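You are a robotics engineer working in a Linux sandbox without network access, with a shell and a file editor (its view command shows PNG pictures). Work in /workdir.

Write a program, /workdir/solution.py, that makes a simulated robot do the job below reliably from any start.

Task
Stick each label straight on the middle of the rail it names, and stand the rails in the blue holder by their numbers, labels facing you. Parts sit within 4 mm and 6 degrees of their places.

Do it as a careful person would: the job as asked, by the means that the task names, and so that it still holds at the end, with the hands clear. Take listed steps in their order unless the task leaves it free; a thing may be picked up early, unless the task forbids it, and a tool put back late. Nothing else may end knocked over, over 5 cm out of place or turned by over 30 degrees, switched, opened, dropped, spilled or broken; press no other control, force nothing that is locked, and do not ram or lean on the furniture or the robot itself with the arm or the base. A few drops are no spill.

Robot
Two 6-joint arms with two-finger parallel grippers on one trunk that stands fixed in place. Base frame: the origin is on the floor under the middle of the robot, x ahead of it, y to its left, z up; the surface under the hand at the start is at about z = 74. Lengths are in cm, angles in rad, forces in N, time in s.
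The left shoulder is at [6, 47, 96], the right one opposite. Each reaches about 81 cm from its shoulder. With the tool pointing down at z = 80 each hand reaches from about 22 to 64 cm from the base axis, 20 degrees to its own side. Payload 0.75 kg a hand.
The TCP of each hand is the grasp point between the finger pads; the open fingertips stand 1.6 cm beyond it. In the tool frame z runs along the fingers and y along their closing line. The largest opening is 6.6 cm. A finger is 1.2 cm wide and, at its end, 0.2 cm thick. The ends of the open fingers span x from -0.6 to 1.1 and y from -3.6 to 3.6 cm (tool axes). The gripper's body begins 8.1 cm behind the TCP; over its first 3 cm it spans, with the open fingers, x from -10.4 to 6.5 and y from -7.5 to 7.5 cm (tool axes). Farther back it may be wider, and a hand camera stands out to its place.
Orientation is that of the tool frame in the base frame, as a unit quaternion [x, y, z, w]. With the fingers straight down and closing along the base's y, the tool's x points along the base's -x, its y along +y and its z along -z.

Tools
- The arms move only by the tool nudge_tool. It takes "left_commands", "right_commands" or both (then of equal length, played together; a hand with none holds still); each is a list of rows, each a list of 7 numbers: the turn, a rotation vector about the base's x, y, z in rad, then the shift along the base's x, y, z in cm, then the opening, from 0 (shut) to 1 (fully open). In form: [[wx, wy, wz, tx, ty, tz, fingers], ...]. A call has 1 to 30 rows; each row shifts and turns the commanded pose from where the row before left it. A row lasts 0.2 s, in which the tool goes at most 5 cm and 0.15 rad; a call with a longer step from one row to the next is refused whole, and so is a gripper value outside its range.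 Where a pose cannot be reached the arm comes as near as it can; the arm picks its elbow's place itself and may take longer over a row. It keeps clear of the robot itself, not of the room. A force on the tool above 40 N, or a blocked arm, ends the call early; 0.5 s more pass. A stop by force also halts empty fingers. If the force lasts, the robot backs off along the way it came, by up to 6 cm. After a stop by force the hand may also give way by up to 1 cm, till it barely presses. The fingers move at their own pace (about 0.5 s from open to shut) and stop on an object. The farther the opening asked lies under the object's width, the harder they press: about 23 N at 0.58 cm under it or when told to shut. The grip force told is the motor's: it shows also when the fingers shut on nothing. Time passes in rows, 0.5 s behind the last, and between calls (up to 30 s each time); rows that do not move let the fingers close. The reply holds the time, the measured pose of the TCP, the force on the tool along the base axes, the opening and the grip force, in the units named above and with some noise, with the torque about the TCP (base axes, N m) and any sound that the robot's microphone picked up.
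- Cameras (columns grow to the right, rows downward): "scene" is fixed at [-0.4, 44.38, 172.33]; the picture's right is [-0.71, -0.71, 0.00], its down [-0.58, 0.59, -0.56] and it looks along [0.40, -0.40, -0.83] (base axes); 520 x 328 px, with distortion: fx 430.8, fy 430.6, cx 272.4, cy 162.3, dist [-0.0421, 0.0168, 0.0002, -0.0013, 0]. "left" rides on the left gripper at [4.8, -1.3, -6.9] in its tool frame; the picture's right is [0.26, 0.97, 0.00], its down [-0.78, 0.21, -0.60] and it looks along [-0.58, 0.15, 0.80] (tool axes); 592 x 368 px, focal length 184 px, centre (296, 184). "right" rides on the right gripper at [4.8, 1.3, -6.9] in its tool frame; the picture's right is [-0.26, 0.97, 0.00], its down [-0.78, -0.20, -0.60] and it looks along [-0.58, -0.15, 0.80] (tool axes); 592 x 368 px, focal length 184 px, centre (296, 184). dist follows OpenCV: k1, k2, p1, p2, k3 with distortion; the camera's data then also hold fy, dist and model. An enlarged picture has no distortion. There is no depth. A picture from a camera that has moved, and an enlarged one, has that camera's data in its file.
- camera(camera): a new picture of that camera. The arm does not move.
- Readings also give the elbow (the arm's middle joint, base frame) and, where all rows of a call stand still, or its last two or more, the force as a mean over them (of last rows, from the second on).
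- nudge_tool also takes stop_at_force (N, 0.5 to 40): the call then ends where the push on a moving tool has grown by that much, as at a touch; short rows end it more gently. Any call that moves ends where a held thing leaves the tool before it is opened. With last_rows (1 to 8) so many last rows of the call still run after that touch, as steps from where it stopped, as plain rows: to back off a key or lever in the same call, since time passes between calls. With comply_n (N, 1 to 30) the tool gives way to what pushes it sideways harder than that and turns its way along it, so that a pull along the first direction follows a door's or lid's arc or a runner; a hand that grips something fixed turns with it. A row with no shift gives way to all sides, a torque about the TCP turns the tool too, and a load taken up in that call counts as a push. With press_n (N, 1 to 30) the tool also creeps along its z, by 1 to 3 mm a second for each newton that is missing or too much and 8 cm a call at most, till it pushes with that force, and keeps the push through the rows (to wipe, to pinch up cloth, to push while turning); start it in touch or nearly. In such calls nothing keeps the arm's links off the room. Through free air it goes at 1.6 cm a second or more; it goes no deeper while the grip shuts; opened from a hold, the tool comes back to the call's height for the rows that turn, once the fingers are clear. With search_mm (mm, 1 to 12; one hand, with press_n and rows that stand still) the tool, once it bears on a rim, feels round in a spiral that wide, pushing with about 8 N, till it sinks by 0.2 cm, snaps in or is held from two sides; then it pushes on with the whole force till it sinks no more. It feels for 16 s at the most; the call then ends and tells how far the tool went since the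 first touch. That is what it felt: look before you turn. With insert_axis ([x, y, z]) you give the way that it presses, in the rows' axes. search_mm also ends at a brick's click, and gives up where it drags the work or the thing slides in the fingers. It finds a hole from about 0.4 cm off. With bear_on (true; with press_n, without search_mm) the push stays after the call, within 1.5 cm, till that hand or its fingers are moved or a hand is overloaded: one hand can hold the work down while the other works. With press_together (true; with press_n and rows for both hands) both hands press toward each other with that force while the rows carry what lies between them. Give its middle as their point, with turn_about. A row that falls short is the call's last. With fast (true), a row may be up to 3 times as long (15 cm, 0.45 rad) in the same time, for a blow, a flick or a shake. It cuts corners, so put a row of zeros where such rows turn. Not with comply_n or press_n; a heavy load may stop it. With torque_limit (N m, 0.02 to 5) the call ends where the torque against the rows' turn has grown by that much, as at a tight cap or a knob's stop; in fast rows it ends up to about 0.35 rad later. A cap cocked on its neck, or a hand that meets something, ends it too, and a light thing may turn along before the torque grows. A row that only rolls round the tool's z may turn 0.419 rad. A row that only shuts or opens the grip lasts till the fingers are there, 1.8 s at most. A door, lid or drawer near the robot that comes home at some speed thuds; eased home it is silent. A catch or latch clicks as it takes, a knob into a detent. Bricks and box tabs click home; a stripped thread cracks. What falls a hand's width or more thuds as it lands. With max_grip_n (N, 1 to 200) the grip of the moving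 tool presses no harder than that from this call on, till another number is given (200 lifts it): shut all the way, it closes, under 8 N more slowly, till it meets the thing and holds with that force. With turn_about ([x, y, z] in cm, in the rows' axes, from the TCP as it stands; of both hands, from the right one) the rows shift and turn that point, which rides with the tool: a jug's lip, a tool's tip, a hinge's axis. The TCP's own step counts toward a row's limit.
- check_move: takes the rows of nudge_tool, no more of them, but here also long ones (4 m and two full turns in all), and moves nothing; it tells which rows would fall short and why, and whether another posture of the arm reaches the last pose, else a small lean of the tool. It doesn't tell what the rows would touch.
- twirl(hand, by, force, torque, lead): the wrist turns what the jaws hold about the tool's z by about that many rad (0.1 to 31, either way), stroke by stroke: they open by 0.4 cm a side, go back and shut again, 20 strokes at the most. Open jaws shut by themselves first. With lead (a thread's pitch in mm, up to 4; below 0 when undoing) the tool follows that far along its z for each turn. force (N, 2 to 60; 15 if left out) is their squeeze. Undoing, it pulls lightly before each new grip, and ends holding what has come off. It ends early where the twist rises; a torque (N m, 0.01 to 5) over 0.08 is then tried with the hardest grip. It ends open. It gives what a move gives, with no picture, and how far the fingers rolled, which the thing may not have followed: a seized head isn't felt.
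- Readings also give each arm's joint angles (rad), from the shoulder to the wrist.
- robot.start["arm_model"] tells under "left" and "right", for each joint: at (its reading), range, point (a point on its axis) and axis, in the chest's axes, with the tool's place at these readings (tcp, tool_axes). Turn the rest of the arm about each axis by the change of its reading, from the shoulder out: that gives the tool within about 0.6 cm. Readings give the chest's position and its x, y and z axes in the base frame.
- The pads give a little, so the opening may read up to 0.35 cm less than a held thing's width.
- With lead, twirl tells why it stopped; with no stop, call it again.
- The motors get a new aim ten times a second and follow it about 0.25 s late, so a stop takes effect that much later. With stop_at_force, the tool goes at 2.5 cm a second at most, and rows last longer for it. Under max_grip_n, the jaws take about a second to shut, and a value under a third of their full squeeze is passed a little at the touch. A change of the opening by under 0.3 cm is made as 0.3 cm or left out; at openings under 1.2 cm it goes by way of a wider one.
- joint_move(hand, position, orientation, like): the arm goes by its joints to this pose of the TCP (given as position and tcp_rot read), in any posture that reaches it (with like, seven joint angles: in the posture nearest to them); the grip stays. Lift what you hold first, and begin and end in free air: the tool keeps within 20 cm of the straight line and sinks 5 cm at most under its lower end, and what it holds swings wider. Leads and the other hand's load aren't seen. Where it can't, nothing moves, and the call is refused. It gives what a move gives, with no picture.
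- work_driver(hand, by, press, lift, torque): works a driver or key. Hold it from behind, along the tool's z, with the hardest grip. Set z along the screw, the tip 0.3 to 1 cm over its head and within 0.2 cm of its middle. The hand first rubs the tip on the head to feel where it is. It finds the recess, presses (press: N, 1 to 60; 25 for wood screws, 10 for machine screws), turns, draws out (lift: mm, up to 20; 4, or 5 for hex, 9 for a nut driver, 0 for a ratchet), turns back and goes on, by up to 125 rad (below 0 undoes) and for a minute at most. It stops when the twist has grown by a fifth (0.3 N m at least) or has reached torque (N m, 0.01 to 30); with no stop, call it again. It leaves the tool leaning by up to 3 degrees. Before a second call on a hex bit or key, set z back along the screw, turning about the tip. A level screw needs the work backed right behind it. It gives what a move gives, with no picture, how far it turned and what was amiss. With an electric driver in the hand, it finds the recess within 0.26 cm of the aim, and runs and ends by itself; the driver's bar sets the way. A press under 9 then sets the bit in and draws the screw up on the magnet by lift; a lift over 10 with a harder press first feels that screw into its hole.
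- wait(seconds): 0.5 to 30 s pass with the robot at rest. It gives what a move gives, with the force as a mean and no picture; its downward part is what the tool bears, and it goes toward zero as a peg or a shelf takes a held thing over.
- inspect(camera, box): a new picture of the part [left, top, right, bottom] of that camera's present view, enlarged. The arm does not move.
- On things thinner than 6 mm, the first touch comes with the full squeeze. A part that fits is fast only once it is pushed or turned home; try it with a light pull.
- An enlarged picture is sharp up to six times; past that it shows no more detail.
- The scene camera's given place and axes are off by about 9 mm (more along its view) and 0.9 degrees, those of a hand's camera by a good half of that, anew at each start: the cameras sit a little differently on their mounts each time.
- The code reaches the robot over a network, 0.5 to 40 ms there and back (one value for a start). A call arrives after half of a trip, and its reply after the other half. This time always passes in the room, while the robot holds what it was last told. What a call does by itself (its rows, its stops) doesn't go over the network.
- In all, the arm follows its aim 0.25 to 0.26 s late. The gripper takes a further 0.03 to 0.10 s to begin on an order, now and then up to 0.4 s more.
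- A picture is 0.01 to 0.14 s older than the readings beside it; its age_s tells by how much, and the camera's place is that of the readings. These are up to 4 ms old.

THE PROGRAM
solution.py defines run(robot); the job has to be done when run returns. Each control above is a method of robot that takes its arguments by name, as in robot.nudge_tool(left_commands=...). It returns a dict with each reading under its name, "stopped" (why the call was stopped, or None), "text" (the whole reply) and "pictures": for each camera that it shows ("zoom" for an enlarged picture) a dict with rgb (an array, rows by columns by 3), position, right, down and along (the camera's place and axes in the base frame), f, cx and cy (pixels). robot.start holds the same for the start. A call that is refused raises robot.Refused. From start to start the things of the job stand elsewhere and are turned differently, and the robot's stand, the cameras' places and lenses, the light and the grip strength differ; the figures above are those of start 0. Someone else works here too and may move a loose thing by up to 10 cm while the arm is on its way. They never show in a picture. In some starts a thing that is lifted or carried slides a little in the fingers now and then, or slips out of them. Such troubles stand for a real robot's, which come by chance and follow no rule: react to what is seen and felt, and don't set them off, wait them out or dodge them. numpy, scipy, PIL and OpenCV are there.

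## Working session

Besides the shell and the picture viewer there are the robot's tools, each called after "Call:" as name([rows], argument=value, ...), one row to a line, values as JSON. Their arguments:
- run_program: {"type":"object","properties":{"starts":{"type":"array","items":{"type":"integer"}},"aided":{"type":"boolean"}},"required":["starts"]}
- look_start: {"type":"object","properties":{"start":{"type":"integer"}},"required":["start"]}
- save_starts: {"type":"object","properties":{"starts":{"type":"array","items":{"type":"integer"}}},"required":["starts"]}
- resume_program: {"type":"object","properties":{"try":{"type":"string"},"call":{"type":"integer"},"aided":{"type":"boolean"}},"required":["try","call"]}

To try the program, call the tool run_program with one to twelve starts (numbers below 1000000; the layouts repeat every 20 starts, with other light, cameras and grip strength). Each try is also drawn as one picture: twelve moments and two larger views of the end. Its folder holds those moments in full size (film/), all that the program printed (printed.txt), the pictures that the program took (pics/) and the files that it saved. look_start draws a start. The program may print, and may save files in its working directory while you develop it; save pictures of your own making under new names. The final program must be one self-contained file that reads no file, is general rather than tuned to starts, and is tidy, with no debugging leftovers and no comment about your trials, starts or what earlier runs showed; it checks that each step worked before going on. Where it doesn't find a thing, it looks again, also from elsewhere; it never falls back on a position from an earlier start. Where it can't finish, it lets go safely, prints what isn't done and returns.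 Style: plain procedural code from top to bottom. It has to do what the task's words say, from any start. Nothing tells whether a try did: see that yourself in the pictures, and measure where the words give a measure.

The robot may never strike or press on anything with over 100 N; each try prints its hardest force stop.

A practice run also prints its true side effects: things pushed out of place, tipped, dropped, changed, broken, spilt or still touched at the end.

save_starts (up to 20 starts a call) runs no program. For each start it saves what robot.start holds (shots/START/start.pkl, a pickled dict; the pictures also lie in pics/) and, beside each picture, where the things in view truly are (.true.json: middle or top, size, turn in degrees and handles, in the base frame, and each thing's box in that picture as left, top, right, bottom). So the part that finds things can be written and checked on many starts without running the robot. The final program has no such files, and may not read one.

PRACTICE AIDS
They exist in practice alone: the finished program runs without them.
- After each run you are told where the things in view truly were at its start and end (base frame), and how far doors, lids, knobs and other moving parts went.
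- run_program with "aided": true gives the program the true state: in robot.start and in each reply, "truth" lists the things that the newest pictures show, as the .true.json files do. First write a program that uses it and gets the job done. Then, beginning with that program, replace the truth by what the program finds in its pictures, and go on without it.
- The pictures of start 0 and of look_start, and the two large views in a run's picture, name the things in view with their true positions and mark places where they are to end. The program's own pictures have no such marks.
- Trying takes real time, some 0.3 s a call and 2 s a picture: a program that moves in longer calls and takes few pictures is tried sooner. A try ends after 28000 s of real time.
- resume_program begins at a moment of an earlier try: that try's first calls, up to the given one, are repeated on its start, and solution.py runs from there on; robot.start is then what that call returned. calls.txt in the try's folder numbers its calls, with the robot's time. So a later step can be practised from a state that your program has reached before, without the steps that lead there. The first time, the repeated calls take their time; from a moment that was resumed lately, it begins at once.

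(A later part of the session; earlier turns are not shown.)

Call:
resume_program(try="148_start227", call=98, aided=true)

```text
start 227: the program ran to its end; ended at 641 s after 519 calls; force stops 0; side effects: none; picture: runs/155_start227/film.png
truly, at the start (base frame, cm): walnut rail middle [42.7, -1.4, 74.9], turned -82.0 degrees; walnut rail label middle [47.3, -62.8, 81.6], turned -87.0 degrees; white rail middle [39.6, 23.9, 74.9], turned 5.0 degrees; white rail label middle [46.7, -50.8, 81.6], turned -87.0 degrees; oak rail middle [43.0, 7.5, 74.9], turned -90.0 degrees; oak rail label middle [47.6, -68.8, 81.6], turned -87.0 degrees; grey rail middle [32.5, -22.0, 74.9], turned 27.0 degrees; grey rail label middle [47.0, -56.8, 81.6], turned -87.0 degrees
truly, at the end (base frame, cm): walnut rail middle [42.7, -1.4, 74.9], turned -82.0 degrees; walnut rail label middle [48.5, -62.8, 81.5], turned -87.0 degrees; white rail middle [39.6, 23.9, 74.9], turned 5.0 degrees; oak rail middle [43.0, 7.5, 74.9], turned -90.0 degrees; oak rail label middle [48.6, -68.7, 81.7], turned -87.0 degrees; grey rail middle [36.5, -23.8, 74.9], turned 0.0 degrees; part label dispenser middle [51.3, -59.6, 77.7], turned -87.0 degrees; label roll box middle [83.0, -69.0, 77.5], turned -85.0 degrees
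current 75 grey .......111 0.3
current 75 walnut .....P2 1.2
current 65 white ..............P2 0.9
current 65 oak ..............100 1.0
```

```bash
cd /workdir && ls && wc src/*.py && cat mk.sh && cat exp_job.py && cat src/dev.py
```

```text
__pycache__
an1.py
an10.py
an11.py
an12.py
an13.py
an14.py
an15.py
an16.py
an17.py
an18.py
an19.py
an2.py
an20.py
an21.py
an22.py
an23.py
an24.py
an25.py
an26.py
an27.py
an28.py
an29.py
an3.py
an30.py
an31.py
an32.py
an33.py
an34.py
an35.py
an36.py
an37.py
an38.py
an4.py
an40.py
an41.py
an42.py
an43.py
an44.py
an45.py
an5.py
an50.py
an51.py
an52.py
an53.py
an54.py
an6.py
an7.py
an8.py
an9.py
cal17.pkl
callat.sh
cases.json
cases.py
crop.py
e1.py
e2.py
ed.py
exp.py
exp_b.py
exp_job.py
exp_pick.py
exp_pin.py
exp_pk.py
exp_rel.py
fing.pkl
fitfk.py
last.sh
lg.sh
lg2.sh
lib0.py
log.txt
mk.sh
mont.py
obs.pkl
off.py
pics
pl1.py
pl2.py
pl3.out
pl3.py
py.sh
runs
shots
sm.py
sm2.py
sm3.py
sm4.py
sm5.py
sm6.py
sm7.py
sm8.py
sol_copy.py
solution.py
sp.py
src
src_old
src_old2
src_old3
src_old4
src_old5
src_old6
src_pinning_backup
src_slide_backup
src_two
start0
tools_montage.py
v
vis0.py
zm.py
  331  1694 11772 src/a_base.py
  201  1319  9919 src/b_see.py
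  302  1972 14860 src/c_things.py
  143  1016  7381 src/d_room.py
   91   408  6490 src/dev.py
  205  1317 10368 src/e_survey.py
  225  1662 11215 src/f_plan.py
  193   887  7436 src/g_rails.py
  268  1560 12403 src/h_labels.py
  114   511  4363 src/i_job.py
 2073 12346 96207 total
cd /workdir; cat src/[a-z]_*.py src/dev.py exp.py > solution.py; python3 -m py_compile solution.py
job=run
def run(robot):
    try: job(robot)
    except Exception:
        import traceback; t=traceback.format_exc(); open('crash.txt','w').write(t); say('SETBACK CRASH',t.strip().split('\n')[-1]); dump(); raise SystemError('crash') from None
    dump()


# ---- development helpers
import pickle
np.set_printoptions(precision=3,suppress=True,linewidth=170)
VIEWS={}; NOTES=[]; DEV=dict(n=0,tag='',save=True)
def log_view(v):
    DEV['n']+=1; v['name']=n=f"{DEV['n']:03d}{DEV['tag']}"; v['x']=S['x'].copy(); v['index']=dict(S['index']); VIEWS[n]=v
    if DEV['n']>30:
        for k in list(VIEWS)[:-3]: VIEWS[k].pop('light',0); VIEWS[k].pop('kinds',0)
def note(v,model,fit,names,ok):
    what=[n for n in names if n not in HANDS and 'camera' not in n and n!='table'] or ['fingers']
    NOTES.append(f"{v.get('name')} {'+'.join(what)} {'ok' if ok else 'NO'} {fit['count']} {fit['share']:.2f}")
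    v.setdefault('marks',[]).append((pixels(v,apply(fit['pose'],model[:,:3])),fit['good'],fit['seen'],ok))
def drawn(v):
    im=v['rgb'][...,::-1].copy()
    for uv,good,seen,ok in v.get('marks',[]):
        for j,u in enumerate(uv):
            col=((0,255,0) if ok else (0,255,255)) if good[j] else (0,0,255) if seen[j] else (255,0,0)
            if np.abs(u).max()<3000: cv2.circle(im,tuple(int(x) for x in u*16),10,col,-1,cv2.LINE_AA,4)
    return im
def proj(pic,P):
    d=np.atleast_2d(P)-pic['position']; z=d@pic['along']
    return np.stack([pic['f']*(d@pic['right'])/z+pic['cx'],pic['f']*(d@pic['down'])/z+pic['cy']],-1)
def zoom_scene(n,P,half=28):
    u,v=proj(DEV.get('scene') or S['robot'].start['pictures']['scene'],P)[0]; r=S['robot'].inspect(camera='scene',box=[int(b) for b in [max(0,u-half*1.58),max(0,v-half),min(520,u+half*1.58),min(328,v+half)]])
    cv2.imwrite(n+'.png',r['pictures']['zoom']['rgb'][...,::-1]); return r
def truth(name,r=None):
    for t in (r or S['robot'].wait(seconds=.5)).get('truth',[]):
        if t['name']==name: return t
def dump():
    pickle.dump({k:v for k,v in S.items() if k not in('robot','views')},open('state.pkl','wb'))
    pickle.dump({n:{k:a for k,a in v.items() if k not in('light','kinds','marks')} for n,v in VIEWS.items()},open('views.pkl','wb'))
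    for n,v in VIEWS.items(): cv2.imwrite(n+'.jpg',drawn(v),[cv2.IMWRITE_JPEG_QUALITY,92])
    open('notes.txt','w').write('\n'.join(NOTES)+'\n')
def say(*a): print(f"[{S['reading']['time']:.0f}s #{DEV['n']}]",*a,file=open('log.txt','a'))
def show(n,h='right'):
    r=S['reading']; say(n,tool_pose(h)[:3,3].round(2),r[h+'_ft_force'],'gap',r[h+'_finger_gap'],r[h+'_grip_force'],r['stopped'] or '',{k:v for k,v in r.items() if 'sound' in k or 'short' in k or 'heard' in k} or '')
def tell(name):
    t=truth(name); say('  truth',name,t and (t['centre'],t['yaw'],t['tilt'],t['foot_top_z']))
def both(n,h='right'):
    if not DEV.get('zoom'): return
    r=S['robot'].inspect(camera=h,box=[196,90,376,202]); k=DEV['z']=DEV.get('z',0)+1
    cv2.imwrite(f'z{k:02d}.png',r['pictures']['zoom']['rgb'][...,::-1]); zoom_scene(f'z{k:02d}s',apply(tool_pose(h),TIP),20); say('zoom',k,n)
def label_truth(name):
    r=S['robot'].wait(seconds=.5); t=truth(name+' rail label',r); b=truth(name+' rail',r)
    if t and b:
        B=shift(*b['centre'])@about_z(rad(b['yaw'])); say('   TRUE label on rail',apply(inv(B),t['centre']).round(2),t['yaw']-b['yaw'],t['tilt'],t['foot_top_z'],'rail',b['centre'],b['yaw'])
def restore(robot,path):
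    S.clear(); S.update(pickle.load(open(f'/workdir/runs/{path}/state.pkl','rb'))); S['robot']=robot; S['reading']=robot.wait(seconds=.5)
    DEV['scene']=robot.camera(camera='scene')['pictures']['scene']
def rail_error(name):
    r=S['robot'].wait(seconds=.5); b=truth(name+' rail',r); t=truth(name+' rail label',r)
    if not (b and t): return ''
    B=inv(place(name)); return 'rail true-est',apply(B,b['centre'])[:2].round(2).tolist(),b['centre'][:2],'label',(apply(B,t['centre'])-apply(B,b['centre'])).round(2).tolist()
def mishap(name):
    say('  reading',S['reading']['stopped'],[S['reading'][h+'_finger_gap'] for h in HANDS])
    DEV['m']=DEV.get('m',0)+1; r=S['robot'].inspect(camera='scene',box=[100,60,480,300]); cv2.imwrite(f"m{DEV['m']}.png",r['pictures']['zoom']['rgb'][...,::-1]); say('  truth',truth(name+' rail',r) and [truth(name+' rail',r)[k] for k in('centre','yaw','tilt')])
def depth_truth(name):
    t=truth(name+' rail label')
    if t: say('depth',(3-(apply(inv(tool_pose('right')),t['centre'])-TIP)[2]).round(2),(apply(inv(tool_pose('right')),t['centre'])-TIP)[:2].round(2))
def restore_at(robot,path,k,table,labelled):
    restore(robot,path); v=pickle.load(open(f'/workdir/runs/{path}/views.pkl','rb'))[f'{k:03d}']; S['x'][:len(v['x'])]=v['x']
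    for n in table: S['where'][n]='table'
    S['on rail']={n:ON_FACE for n in labelled}; S['lost']=set(); S['working']='right'
    for h in HANDS: S['grip'][h]=gap(h)/FULL_GAP; S['lead'][h]=np.zeros(6)
def end_truth(name,T):
    t=[a for a in S['reading'].get('truth',[]) if a['name']==name+' rail label']; tip=apply(inv(T)@tool_pose('right'),TIP-(0,gap('right')/2,0))
    say('rise',tip[1:].round(2))
    if t: t=t[0]; say('lifted',t['tilt'],(t['foot_top_z'][1]-81.55-tip[2]).round(2),apply(inv(T),t['centre'])[1].round(1))
def trace():
    if 'trace' not in DEV: return
    tr=DEV['trace']; name,T=tr[:2]; t=[a for a in S['reading'].get('truth',[]) if a['name']==name+' rail label']
    tip=apply(inv(T)@tool_pose('right'),TIP-(0,gap('right')/2,0))
    if len(tr)==2: tr.append(t and apply(inv(T),t[0]['centre'])[1])
    tr.append(f"{100*(tip[1]+3):.0f},{100*tip[2]:.0f}"+(f"|{10*(apply(inv(T),t[0]['centre'])[1]-tr[2]):.0f},{10*(t[0]['foot_top_z'][1]-81.6):.0f},{t[0]['tilt']:.0f}" if t else ''))
def stop_note(hand):
    import traceback
    say('STOP',S['reading']['stopped'][11:85].replace('the force on the tool passed its limit at ',''),tool_pose(hand)[:3,3].round(1),gap(hand),'<'.join(f.name for f in traceback.extract_stack()[-3:-9:-1]))
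def label_height(name):
    t=truth(name+' rail label'); return round(t['foot_top_z'][1]-75.8,1) if t else -1
def rtrace(tag=''):
    if 'rt' not in DEV: return
    tr=DEV['rt']; name,T=tr[:2]; get=lambda n:next((a for a in S['reading'].get('truth',[]) if a['name']==n),None)
    t,b=get(name+' rail label'),get(name+' rail')
    if not(t and b): return
    tip=apply(inv(T)@tool_pose('right'),TIP-(0,gap('right')/2,0)); fr=apply(inv(T)@tool_pose('right'),TIP+(0,gap('right')/2,0))
    L,B=apply(inv(T),t['centre']),apply(inv(T),b['centre'])
    if len(tr)==2: tr.append(B[1])
    r=B[1]-tr[2]
    tr.append(f"{tag}{10*(tip[1]-r):.0f},{10*tip[2]:.0f}"+(f"^{10*(fr[1]-r):.0f},{10*fr[2]:.0f}" if fr[2]<.6 else '')+f"|r{10*r:.0f} {10*(L-B)[1]:.0f},h{10*(t['foot_top_z'][1]-75.8):.0f},t{t['tilt']:.0f};")
```

```bash
cd /workdir && cat src/h_labels.py
```

```text
# ---------------------------------------------------------------- handling the labels

TOLERANCE = (0.4, 0.4, rad(6))      # of a label's place: across, along and in its turn
SLIDING_TILT = rad(7)               # a label that lies flatter than this has begun to stick
HOVERING_TILT = rad(11)
CREEP = 0.05                        # by which pinning draws a laid label back
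GENTLE_GRIP = 1.5                   # N; with it the fingers close slowly
AJAR = 0.5                          # they close gently only this far, or they would not squeeze afterwards
MOST_PUSHED = 3.6                   # the dispenser is never moved farther than this
TILT_PER_CM = rad(20)               # how its tilt follows the height of the fingertips


def lead_label(T, rows, within=None, step=3.0):
    """Go through rows of a move with a label, which lies or is to lie at T."""
    for row in rows:
        for _ in range(3):
            if slide("right", at_label(T, *row), within=within, step=step, opening=row[0]):
                break
            if "left the tool" not in S["reading"]["stopped"]:      # what became of the label is seen later
                raise Trouble("the fingers met something at the label")
        trace(); rtrace()  # DEV


def label_frame(off):
    """The frame of a label whose upper end is off its goal by x, y and a turn."""
    return shift(off[0], off[1] + 3) @ about_z(off[2]) @ shift(y=-3)


def errors(T):
    return np.array([T[0, 3], T[1, 3], yaw_of(T[:2, 0])])


def left_on_liner(view, name):
    """Where a label lies on the dispenser, on which it may have slid forward; None if it isn't there."""
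    for ahead in (0, 2.5, 5):
        slot = S["on liner"][name] @ shift(y=ahead)
        off = match_print(view, name, place("dispenser") @ slot)
        if off is not None:
            return slot @ label_frame(off)
    return None


def push_dispenser(slot):
    """Move a dispenser that stands too near the arm's foot back a little, pushing low on its front where
    a label is gone; False if that can't be done."""
    planned, way = place("dispenser"), min(2.0, MOST_PUSHED - S["pushed"])
    free = [x for x in (label_slot(k)[0, 3] for k in range(4))
            if all(abs(T[0, 3] - x) > 2 for T in S["on liner"].values())]
    if not free or way < 0.5:
        return False
    x = min(free, key=lambda x: abs(x - slot[0, 3]))
    side = np.sign(slot[0, 3] - x)
    tools = [shift(x + 2.5 * side, -1.8) @ pointing(rad(90 - aside * side), rad(52), rad(roll * side)) @ shift(*-TIP)
             for aside, roll in ((65, -90), (65, 0), (55, 0))]
    ways = [[shift(z=3) @ G, shift(z=-2.8) @ G, shift(0, 0.9 + way, -2.8) @ G] for G in tools]
    ways = [poses for poses in ways if passable("right", planned @ poses[:2], room(["dispenser"]), 0, 0)]
    if not ways:
        return False
    S["pushed"] += 0.5
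    set_grip("right", FULL_GAP)
    travel("right", planned @ ways[0][0], 0.3)
    over, before, pushed = min(ways, key=lambda poses: shortfall("right", planned @ poses))
    say("push", [shortfall("right", planned @ poses) for poses in ways])  # DEV
    travel("right", planned @ over, 0.15)
    check_place("right", "dispenser", planned)
    set_grip("right", 0)
    T = place("dispenser")
    if creep("right", T @ before):
        creep("right", T @ pushed, slack=1.6)
    say("pushing", apply(inv(T) @ tool_pose("right"), TIP).round(2), S["reading"]["right_ft_force"]); look("right")  # DEV
    creep("right", T @ over, 0.7)
    set_grip("right", FULL_GAP)
    set_place("dispenser", T @ shift(y=0.7 * way), (0.7, 0.7, 0.08))
    if not sight(look("right"), "dispenser"):
        search("dispenser", ["right"])
    S["pushed"] += max(norm(difference(T, place("dispenser"))[:2]) - 0.5, 0)
    say("pushed", difference(T, place("dispenser")).round(2))  # DEV
    return True


def go_to_label(name):
    """Bring the open fingers over the rail's label; returns the moves that take it."""
    arrived = False
    while True:
        (pitch, short), slot = plan_pick(name), S["on liner"][name]
        T = place("dispenser") @ slot
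        cramped = (short > 0.3 or pitch > 75) and norm(T[:2, 3] - SHOULDER["right"][:2]) < 28
        if cramped and (arrived or pitch is None) and push_dispenser(slot):
            arrived = False
            continue
        if pitch is None or (arrived and short > 0.8):
            raise DeadEnd(f"can't get at the {name} label")
        way_in, peeling = picking(pitch, 0.1 * min(S["missed"].get(name, 0), 3))
        set_grip("right", way_in[0][0])
        travel("right", at_label(T, *way_in[0]))
        if arrived:
            return way_in, peeling
        arrived = True                                  # the robot's check of a move holds only from near by


def pick_label(name):
    """Get a fingertip under the label's free end, pinch it and peel it off the dispenser."""
    slot = S["on liner"].get(name)
    if slot is None or slot[1, 3] > OVERHANG - 0.6:
        raise DeadEnd(f"the {name} label doesn't stand out from the dispenser")
    take_turn("right")
    way_in, peeling = go_to_label(name)
    say("pick", name, way_in[0][1])  # DEV
    check_place("right", "dispenser", place("dispenser"))
    lead_label(place("dispenser") @ slot, way_in[1:2], 0.15)
    check_place("right", "dispenser", place("dispenser"))
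    T = place("dispenser") @ slot
    lead_label(T, in_steps(way_in[1:3]))
    DEV["trace"] = [name, T]; trace()  # DEV
    lead_label(T, way_in[3:], step=0.4)
    for _ in range(3):
        if gap("right") > AJAR + 0.2:
            set_grip("right", AJAR, GENTLE_GRIP)
            say("pinch", gap("right"))  # DEV
    trace()  # DEV
    set_grip("right", 0)
    say("pinch", gap("right"), S["reading"]["right_grip_force"], S["reading"]["right_ft_force"])  # DEV
    trace(); say("trace", *DEV.pop("trace")[3:])  # DEV
    if not slide("right", *[at_label(T, *row) for row in peeling], within=None):
        lead_label(T, peeling[1:])
    view = look("right")
    depth_truth(name)  # DEV
    sight(view, "dispenser")
    left = left_on_liner(view, name)
    if left is not None:
        untouched = left[1, 3] - slot[1, 3] < 0.25
        S["on liner"][name], S["missed"][name] = left, untouched * (S["missed"].get(name, 0) + 1)
        raise Trouble(f"the {name} label stayed on the dispenser")
    del S["on liner"][name]
    S["label in hand"] = name


def sight_label(name, tilts=(0,)):
    """Measure a rail and the label on it; returns the label's frame on the rail's face and how
    steeply it rises behind its upper end, or None twice."""
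    view = look("right")
    bare = dict(view, hidden=view["hidden"].copy())
    cover(bare, bare["hidden"], apply(inv(camera_pose(view)) @ place(name) @ ON_FACE, corners((2.3, 3.5, 0))))
    sight(bare, name)
    off = match_print(view, name, place(name) @ ON_FACE, tilts)
    view["marks"] = bare.get("marks", [])  # DEV
    say("tip", apply(inv(place(name) @ ON_FACE) @ tool_pose("right"), TIP - (0, gap("right") / 2, 0)).round(2), rail_error(name))  # DEV
    return (None, None) if off is None else (label_frame(off), off[3])


def aim_by(name, seen, row):
    """The frame in which a row brings the held label from where it is seen to the rail's middle."""
    x, y, yaw = errors(inv(place(name) @ ON_FACE @ seen) @ tool_pose("right") @ inv(at_label(np.eye(4), *row)))
    return shift(x, y) @ about_z(yaw)


def present_row(T):
    """The row of a move with a label at T in which the right hand now stands."""
    G = inv(T) @ tool_pose("right")
    opening = S["grip"]["right"] * FULL_GAP
    return opening, np.degrees(np.arctan2(-G[2, 2], G[1, 2])), *apply(G, TIP - (0, opening / 2, 0))[1:]


def lead_on(name, aim, *rows):
    T = place(name) @ ON_FACE @ aim
    lead_label(T, in_steps([present_row(T), *rows]))


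def lay_label(name, allowed):
    """Lower the held label step by step.  While only its far edge touches it still slides, and is steered to
    the rail's middle, within the allowed share of the tolerance.  Returns the frame that the moves refer to."""
    aim, lower, sighted = shift(y=0.5), 3.3, False
    for attempt in range(20):
        lead_on(name, aim, laying(lower))
        seen, tilt = sight_label(name, (0.05, 0.25, 0.45, 0.65, 0.85))
        z = present_row(place(name) @ ON_FACE)[3]
        if seen is None or (tilt < SLIDING_TILT and z > 2.7):
            lower = z - 0.3
        else:
            seen, sighted = shift(y=-CREEP) @ seen, True
            if tilt < SLIDING_TILT:
                break
            aim = aim_by(name, seen, laying(z))
            ready = tilt < HOVERING_TILT + rad(2) and norm(errors(seen) / TOLERANCE) < allowed / 2 + attempt / 80
            lower = z - min((tilt - (rad(3) if ready else HOVERING_TILT)) / TILT_PER_CM, 0.5)
        if z < 1.3:
            break
    if not sighted:
        S["label in hand"] = None
        raise DeadEnd(f"the {name} label is not in the fingers")
    return aim


def sits_true(name, allowed):
    """False if the label is seen to lie farther off than the allowed share of the tolerance."""
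    seen, _ = sight_label(name, (0, 0.15))
    DEV["before"] = (place(name), None if seen is None else errors(seen))  # DEV
    return seen is None or max(abs(errors(seen) / TOLERANCE)) < allowed


def release_label(name, aim):
    """Let the label's end sink with the finger that it sticks to, and roll the hand till the other finger pins
    the label.  Then the first one can be drawn off the glue without taking label and rail along."""
    DEV["rt"] = [name, place(name) @ ON_FACE]; rtrace()  # DEV
    set_grip("right", PINNING[0][0])
    rtrace()  # DEV
    lead_on(name, aim, *PINNING)
    back = tool_pose("right")[:3, 1] * (PINNING[-1][0] - 6.4) / 2
    press("right", with_opening("right", [[0, 0, 0, *back, 0]], 6.4))
    rtrace("P"); say("rt", *DEV.pop("rt")[3:])  # DEV
    slide("right", shift(z=3) @ tool_pose("right"), within=None)


def stick_label(name):
    """Lay the held label on the middle of its rail and let go of it."""
    planned = place(name)
    take_turn("right")
    set_grip("right", 0)
    travel("right", at_label(planned @ ON_FACE, *OVER_RAIL[0]))
    check_place("right", name, planned)
    lead_label(place(name) @ ON_FACE, OVER_RAIL[1:2], 0.15)
    check_place("right", name, place(name))
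    lead_label(place(name) @ ON_FACE, OVER_RAIL[2:])
    for allowed in (0.55, 0.6, 0.65, 0.7, 0.8, 0.9, np.inf):
        aim = lay_label(name, min(allowed, 1))
        say("aim", errors(aim).round(2))  # DEV
        if sits_true(name, allowed):
            lead_on(name, aim, laid(aim))
            if sits_true(name, allowed + 0.05):
                break
        say("peel")  # DEV
        lead_on(name, aim, PEELING_UP)
    S["label in hand"], S["on rail"][name] = None, ON_FACE
    release_label(name, aim)
    set_place(name, place(name) @ shift(y=0.5), (1, 1, 0.05))


def press_label(name):
    """Dab the label down all over, and measure where it sits."""
    take_turn("right")
    set_grip("right", FULL_GAP)
    travel("right", at_label(place(name) @ ON_FACE, FULL_GAP, 90, -FULL_GAP / 2, 5), 1.0)
    if not sight(look("right"), name):
        S["lost"].add(name)
        raise Trouble(f"the {name} rail is not where it was")
    seen, _ = sight_label(name)  # DEV
    say("RELEASE", name, difference(DEV["before"][0], place(name))[:2].round(1), DEV["before"][1] is not None and DEV["before"][1].round(2), seen is not None and errors(seen).round(2), label_height(name))  # DEV
    T = place(name) @ ON_FACE
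    lead_label(T, [(1.2, 90, -0.6, 2)])
    for opening, x in ((1.2, 0), (2.8, 0), (4.8, 1.1), (4.8, -1.1)):
        lead_label(T @ shift(x), [(opening, 90, -opening / 2, z) for z in (1.2, 0.7, 0.3)])
        press("right")
        say("at", apply(inv(T) @ tool_pose("right"), TIP).round(2))  # DEV
        slide("right", shift(z=1.6) @ tool_pose("right"), within=None)
        say("up", apply(inv(T) @ tool_pose("right"), TIP).round(2))  # DEV
    S["pressed"].add(name)
    for pitch, z in ((90, 4), (75, 5), (60, 4)):
        lead_label(T, [(FULL_GAP, pitch, -FULL_GAP / 2, z)])
        seen, _ = sight_label(name)
        if seen is not None:
            S["on rail"][name] = ON_FACE @ seen
            say("LABEL", name, errors(seen).round(2))  # DEV
            if (abs(errors(seen)) < TOLERANCE).all():
                S["true"].add(name)
                break
    label_truth(name)  # DEV
```

```bash
cd /workdir && cat src/f_plan.py; cat exp_pk.py; tail -n 20 exp.py
```

```text
# ---------------------------------------------------------------- planning

UP = shift(z=5)
ENOUGH = 0.5        # the least clearance of a planned move that the cameras guide
TIPPING = range(0, 91, 10)      # degrees by which a rail is raised
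CLEAR_OF_TABLE = 7              # at this one it hangs free, still leaning back so that it can't fall on its label

FREE_END = 2.0                  # the part of a label that is bent up to pinch it

# Moves with a label.  Each row: opening, pitch in degrees, and the y and z of the fingertip on its glue side.
OVER_RAIL = [(0, 60, -4, 9), (0, 50, 0.3, 5.4), (0, 50, 0.1, 4)]
PEELING_UP = (0, 50, -0.7, 3.4)
PINNING = [(1.25, 50, -2.75, 0.2), (2.8, 85, -4.0, 0.3), (3.2, 100, -4.3, 0.65)]


def laying(z):
    """The row that keeps the held label's far edge at its place while the fingertips sink to z."""
    return 0, 50, 0.022 * z ** 3 - 2.1, z


def laid(aim):
    """The row in which all but the held end of a label lies flat.  One that has to be aimed farther forward is
    held deeper, and so has to come lower."""
    return laying(np.clip(1.35 - aim[1, 3], 0.7, 1.15))


def at_label(T, opening, pitch, y, z):
    """The tool at a label whose frame is T, with the fingers closing across the paper."""
    return T @ shift(0, y, z) @ pointing(np.pi / 2, rad(pitch), np.pi / 2) @ shift(*((0, opening / 2, 0) - TIP))


def in_steps(rows):
    """The move from the first row through the others, in steps so small that the arm keeps to it."""
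    steps = []
    for a, b in zip(rows, rows[1:]):
        count = int(max(np.abs(np.subtract(b, a)) / (0.41, 6.1, 0.31, 0.31))) + 1
        steps += [(0.4 * round(opening / 0.4), *rest) for opening, *rest in np.linspace(a, b, count + 1)[1:]]
    return steps


def picking(pitch, bolder=0):
    """The way down behind a label's free end, under it and up till the end leans on the pad; and the way off
    the liner.  The finger meets the end while it rises: pushed lengthwise, the label would slide."""
    c, s, bend = np.cos(rad(pitch)), np.sin(rad(pitch)), rad(max(pitch - 42, 24))
    wide = max(0.4 * np.ceil(2 * FREE_END * np.sin(rad(pitch - 26)) / 0.4), 2.0)
    deep = min(0.56 / (c / s + 0.2), wide * c - 0.13)
    way_in = [(-3.5, 4.5), (-3.5, 0.5 - deep), (max(deep * c / s - 3.2, -2.92) + bolder, -deep),
              (FREE_END * (1 - np.cos(bend)) - 3 + 0.6 * c + bolder, FREE_END * np.sin(bend) - 0.6 * s)]
    way_out = [(-0.85, 2.6), (-0.5, 3.5), (0.3, 5), (0, 9)]
    return [(wide, pitch, *point) for point in way_in], [(0, pitch, *point) for point in way_out]


def plan_pick(name):
    """The best pitch for taking the rail's label, and by how much the arm falls short there."""
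    T, obstacles, short = place("dispenser") @ S["on liner"][name], room(), {}
    for least, pitch in product((0.1, -0.7, -1.5), (65, 60, 70, 55, 75, 50, 45, 80)):
        way_in, peeling = ([at_label(T, *row) for row in part] for part in picking(pitch))
        if (pitch not in short and passable("right", way_in, obstacles, picking(pitch)[0][0][0], least)
                and passable("right", peeling, obstacles, 0, least)):
            short[pitch] = shortfall("right", [shift(x=-0.3) @ G for G in way_in])
            if short[pitch] == 0:
                break
    say("short", short)  # DEV
    return min(short.items(), key=lambda item: item[1], default=(None, np.inf))


def can_label(name, T):
    poses = [at_label(T @ ON_FACE, *row) for row in (OVER_RAIL[1], laying(1.3), (0, 50, -3.5, 1), (0, 100, -2.6, 1.2))]
    return passable("right", poses, room([name]), 2.0, ENOUGH, step=4)


def grasp_pose(along, pitch):
    """The tool in a rail's frame, across its width and leaning toward its lower end."""
    return shift(0, along, 0.45 * abs(np.cos(rad(pitch))) - 0.55) @ pointing(-np.pi / 2, rad(pitch)) @ shift(*-TIP)


def tipped(name, T, twist, trail, angle, fallen=False):
    """A rail that is tipped up from T over its lower end, while it turns by twist and is lifted; or where it
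    would come to lie if it fell from there.  With trail, that end trails along the table toward the hand."""
    hinge = shift(0, -RAIL_LENGTH[name] / 2, -RAIL_THICKNESS / 2)
    foot = (T @ hinge @ shift(y=trail * RAIL_LENGTH[name] * (1 - np.cos(rad(angle))))
            @ about_z(twist * (angle / 90) ** (1 + trail)))
    if fallen:
        return foot @ inv(hinge)
    return shift(z=0.25 * min(angle / 20, 1) + max(angle - 50, 0) / 10) @ foot @ about_x(rad(angle)) @ inv(hinge)


def raising(name, T, twist, trail):
    return [tipped(name, T, twist, trail, angle) for angle in TIPPING]


def space_round(name, T, obstacles):
    """The room that a rail lying at T has beside and above it, and to the table's rim."""
    balls = np.vstack([rail_balls(name, T), rail_balls(name, UP @ T)])
    return min(room_around(balls, obstacles).min(), on_map("to rim", balls).min() - 1)


def over_pocket(name, height):
    """An upright rail with its lower end this high over the holder's top."""
    return shift(z=HOLDER_HEIGHT - POCKET_FLOOR + height) @ standing(name)


def way_to_holder(name, upright):
    """From upright on the table to over the pocket, coming in from the front."""
    over = over_pocket(name, 2.0)
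    return [shift(z=over[2, 3] - upright[2, 3]) @ upright, over @ shift(z=4), over]


def end_grasps(name):
    """The hands and grasps with which the rail can be put in its pocket."""
    found, obstacles = [], room([name])
    for hand, pitch in product(("right", "left"), (65, 55, 75, 85)):
        G = grasp_pose(RAIL_LENGTH[name] / 2 - 2.6, pitch)
        seated = standing(name) @ G
        if passable(hand, [over_pocket(name, 2.0) @ G, seated, seated @ shift(z=-4)], obstacles, 6.2, 0.1):
            found.append((hand, G))
    return found


def plan_standing(name, T, grasps, space):
    """Hand, grasp, twist and trail that take a rail lying at T to its pocket; None if there are none.
    As it leaves the table it leans over a place with so much space round it."""
    obstacles, total = room([name]), wrap(value("holder")[2] - yaw_of(T[:2, 0]))
    for hand, G in grasps:
        if not passable(hand, [UP @ T @ G, T @ G], obstacles, FULL_GAP, ENOUGH):
            continue
        load = rail_balls(name, inv(G))
        for trail, twist in product((0, 0.5, 1), (total, total / 2, 0)):
            if space_round(name, tipped(name, T, twist, trail, TIPPING[CLEAR_OF_TABLE], fallen=True), obstacles) < space:
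                continue
            poses = raising(name, T, twist, trail)
            if passable(hand, [R @ G for R in poses + way_to_holder(name, poses[-1])], obstacles, RAIL_WIDTH, 0.4, load, 4):
                return hand, G, twist, trail
    return None


CARRY_GRASPS = [about_z(half_turn) @ grasp_pose(along, pitch)
                for along, pitch in sorted(product((0, 2.5, -2.5, 4, -4), (90, 75, 105, 60, 120)),
                                           key=lambda g: g[0] ** 2 + abs(g[1] - 90) / 3) for half_turn in (0, np.pi)]


def lifting(name, T, hand, G, obstacles, least):
    """Poses in which a hand lifts a rail from T, drawing it out first if need be; None if it can't."""
    if not passable(hand, [UP @ T @ G, T @ G], obstacles, FULL_GAP, least, step=5):
        return None
    least = min(0.2, room_around(rail_balls(name, T), obstacles).min() - 0.15)
    for out in (0, 2.5, -2.5, 5, -5, 10, -10):
        poses = [UP @ T] if out == 0 else [T @ shift(z=0.6), T @ shift(0, out, 0.6), UP @ T @ shift(y=out)]
        if passable(hand, [R @ G for R in [T] + poses], obstacles, RAIL_WIDTH, least, rail_balls(name, inv(G))):
            return poses
    return None


def empty_hands():
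    return ("left",) if S["label in hand"] else HANDS


def ways_to_lift(name, T):
    """All the hands and grasps that lift a rail from T, the roomy ones first."""
    obstacles, found = room([name]), {}
    for least, k, hand in product((0.85, 0.2), range(len(CARRY_GRASPS)), empty_hands()):
        if (hand, k) not in found and (poses := lifting(name, T, hand, CARRY_GRASPS[k], obstacles, least)):
            found[hand, k] = poses
    return [(hand, CARRY_GRASPS[k], poses) for (hand, k), poses in found.items()]


def free_places(name):
    """Places on the table with room round the rail, the roomy ones before the holder first."""
    obstacles, found, handy = room([name]), [], place("holder") @ shift(y=-15)
    for x, y, yaw in product(range(22, 60, 2), range(-54, 40, 3), rad(range(0, 180, 15))):
        T = shift(x, y, value("table")[0] + RAIL_THICKNESS / 2) @ about_z(yaw)
        space = space_round(name, T, obstacles)
        if space > 1.2:
            found.append((norm(T[:2, 3] - handy[:2, 3]) / 7 - min(space, 3.5), T))
    return [T @ about_z(half_turn) for _, T in sorted(found, key=lambda f: f[0]) for half_turn in (0, np.pi)]


def directions(name, T):
    """The frames that a rail at T may be given: a bare rail has no top end yet."""
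    return [T] if name in S["on rail"] else [T, T @ about_z(np.pi)]


def plan_carry(name, suits, tries=None):
    """Hand, grasp, lift and goal of the next carry that brings a rail to a place that suits, of which
    only so many are tried; None if there is none."""
    obstacles, places, goals = room([name]), free_places(name), []
    ways = ways_to_lift(name, place(name))
    nudge = shift(0.6, 0.6) @ about_z(0.05)

    def way_to(goal, ways):
        return next(((hand, G, poses, T) for hand, G, poses in ways for T in directions(name, goal)
                     if passable(hand, [UP @ T @ G, T @ G], obstacles, FULL_GAP, 0.85, step=5)), None)

    for T in places[:tries] if ways else ():
        if all(suits(T @ N) for N in (np.eye(4), nudge, inv(nudge))):
            goals.append(T)
            if plan := way_to(T, ways):
                return plan
            if len(goals) == 25:
                break
    halfway = (plan for T in places if (plan := way_to(T, ways)))
    for plan in islice(halfway, 0, 600 if goals else 0, 7):
        onward = ways_to_lift(name, plan[3])
        if any(way_to(goal, onward) for goal in goals):
            return plan
    return None


def plan_shove(name):
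    """Hand, tool pose and shift, both in the rail's frame, of a push with shut fingers after which a rail
    that lies in a tight spot can be lifted; None if there is none."""
    T, obstacles, everything = place(name), room([name]), room()
    for length, direction in product((2.5, 5, 8), np.array([(1, 0, 0), (-1, 0, 0), (0, 1, 0), (0, -1, 0)])):
        way = shift(*length * direction)
        if space_round(name, T @ way, obstacles) < 0 or len(ways_to_lift(name, T @ way)) < 3:
            continue
        for (apart, least), pitch, heading, roll, hand in product(((1.4, 0.5), (0.8, 0.1)), (90, 70, 55, 42),
                                                                  range(0, 360, 30), range(0, 360, 90), empty_hands()):
            G = shift(*-direction * (shape(name)[0][1] + apart)) @ pointing(*rad((heading, pitch, roll))) @ shift(*-TIP)
            if (passable(hand, [UP @ T @ G, T @ G], everything, 0, least)
                    and passable(hand, [T @ G, T @ way @ G, UP @ T @ way @ G], obstacles, 0, least)):
                return hand, G, way
    return None
PK={'148_start227':(30,'grey',65,150,200,[]),'148_start223':(202,'walnut',65,1070,1110,['grey','oak','white']),'148_start225':(65,'oak',65,360,395,['grey'])}
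def setup(robot):
    global name,T,pitch,y0
    path=[p for p,c in PK.items() if c[3]<=robot.start['time']<=c[4]][0]; k,name,pitch=PK[path][:3]; done=PK[path][5]
    restore_at(robot,path.strip(),k,[n for n in RAIL_LENGTH if n not in done],[]); S['on liner']={n:label_slot(k) for n,k in (('white',0),('grey',1),('walnut',2),('oak',3)) if n not in done}; S['label in hand']=None
    T=place('dispenser')@S['on liner'][name]; S['missed']={}
def tr(tag=''):
    t=truth(name+' rail label',S['reading']) or truth(name+' rail label'); tip=apply(inv(T)@tool_pose('right'),TIP-(0,gap('right')/2,0))
    print(tag,f"{100*(tip[1]+3):.0f},{100*tip[2]:.0f} g{gap('right'):.1f}"+(f"|{10*apply(inv(T),t['centre'])[1]:.0f},{10*(t['foot_top_z'][1]-81.6):.0f},{t['tilt']:.0f}" if t else ''),end=';')
    if DEV.get('zoom'):
        k=DEV['z']=DEV.get('z',0)+1; cv2.imwrite(f'z{k}.png',S['robot'].inspect(camera='right',box=[216,85,396,197])['pictures']['zoom']['rgb'][...,::-1])
def st():
    t=truth(name+' rail label',S['reading']) or truth(name+' rail label'); top=t['foot_top_z'][1]-81.6
    th=np.arcsin(np.clip(top/2,0,1)); return top,t['tilt'],apply(inv(T),t['centre'])[1]-(1-np.cos(th))
def ue(p,bend,hold): return 2*(1-np.cos(rad(bend)))-3+hold*np.cos(rad(p)),2*np.sin(rad(bend))-hold*np.sin(rad(p))
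def at(n,g,p):
    global name,T
    name=n; set_grip("right",g); T=place('dispenser')@S['on liner'][name]
    lead_label(T,[(g,p,-3.5,4.5)]); lead_label(T,[(g,p,-3.5,.5)],.15); sight(look('right'),'dispenser'); T=place('dispenser')@S['on liner'][name]
def trial(steps,y0):
    out='.'
    for k,f in enumerate(steps):
        f(); top,t,sh=st()
        if out=='.' and t>4: out=str(k)
        if top<.15 and sh-y0>.4: return 'P'+str(k)
    return out
def reset(g,p,deep):
    set_grip("right",g); lead_label(T,[(g,p,-3.8,-.3)],step=.6); lead_label(T,[(g,p,-3.5,1.2)]); lead_label(T,[(g,p,-3.5,.5-deep)],.15)
def current(p):
    w,_=picking(p); g=w[0][0]
    return g,-w[2][3],[lambda:lead_label(T,in_steps(w[1:3])),lambda:lead_label(T,w[3:4],step=.4),lambda:set_grip("right",1.6,GENTLE_GRIP)]
def series(variant,p,N,names=('grey','walnut','white','oak')):
    for n in names:
        g,deep,steps=variant(p); at(n,g,p); y0=st()[2]; s=''
        for k in range(N):
            reset(g,p,min(deep,.8)); r=trial(steps,y0); s+=r
            if 'P' in r or len(s.replace('.',''))>2: break
        set_grip("right",g); lead_label(T,[(g,p,-4.3,-.3)],step=.6); s+=f' {st()[2]-y0:.1f}'; lead_label(T,[(g,p,-4.3,4)]); print(variant.__name__,p,n,s)
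    out='.'
    for k,f in enumerate(steps):
        f(); top,t,sh=st()
        if out=='.' and t>4: out=str(k)
        if top<.15 and sh-y0>.4: return 'P'+str(k)
    return out
def reset(g,p,deep):
    set_grip("right",g); lead_label(T,[(g,p,-3.8,-.3)],step=.6); lead_label(T,[(g,p,-3.5,1.2)]); lead_label(T,[(g,p,-3.5,.5-deep)],.15)
def current(p):
    w,_=picking(p); g=w[0][0]
    return g,-w[2][3],[lambda:lead_label(T,in_steps(w[1:3])),lambda:lead_label(T,w[3:4],step=.4),lambda:set_grip("right",1.6,GENTLE_GRIP)]
def series(variant,p,N,names=('grey','walnut','white','oak')):
    for n in names:
        g,deep,steps=variant(p); at(n,g,p); y0=st()[2]; s=''
        for k in range(N):
            reset(g,p,min(deep,.8)); r=trial(steps,y0); s+=r
            if 'P' in r or len(s.replace('.',''))>2: break
        set_grip("right",g); lead_label(T,[(g,p,-4.3,-.3)],step=.6); s+=f' {st()[2]-y0:.1f}'; lead_label(T,[(g,p,-4.3,4)]); print(variant.__name__,p,n,s)
def run(robot):
    setup(robot); series(current,75,18,('grey','walnut')); series(current,65,18,('white','oak'))
```

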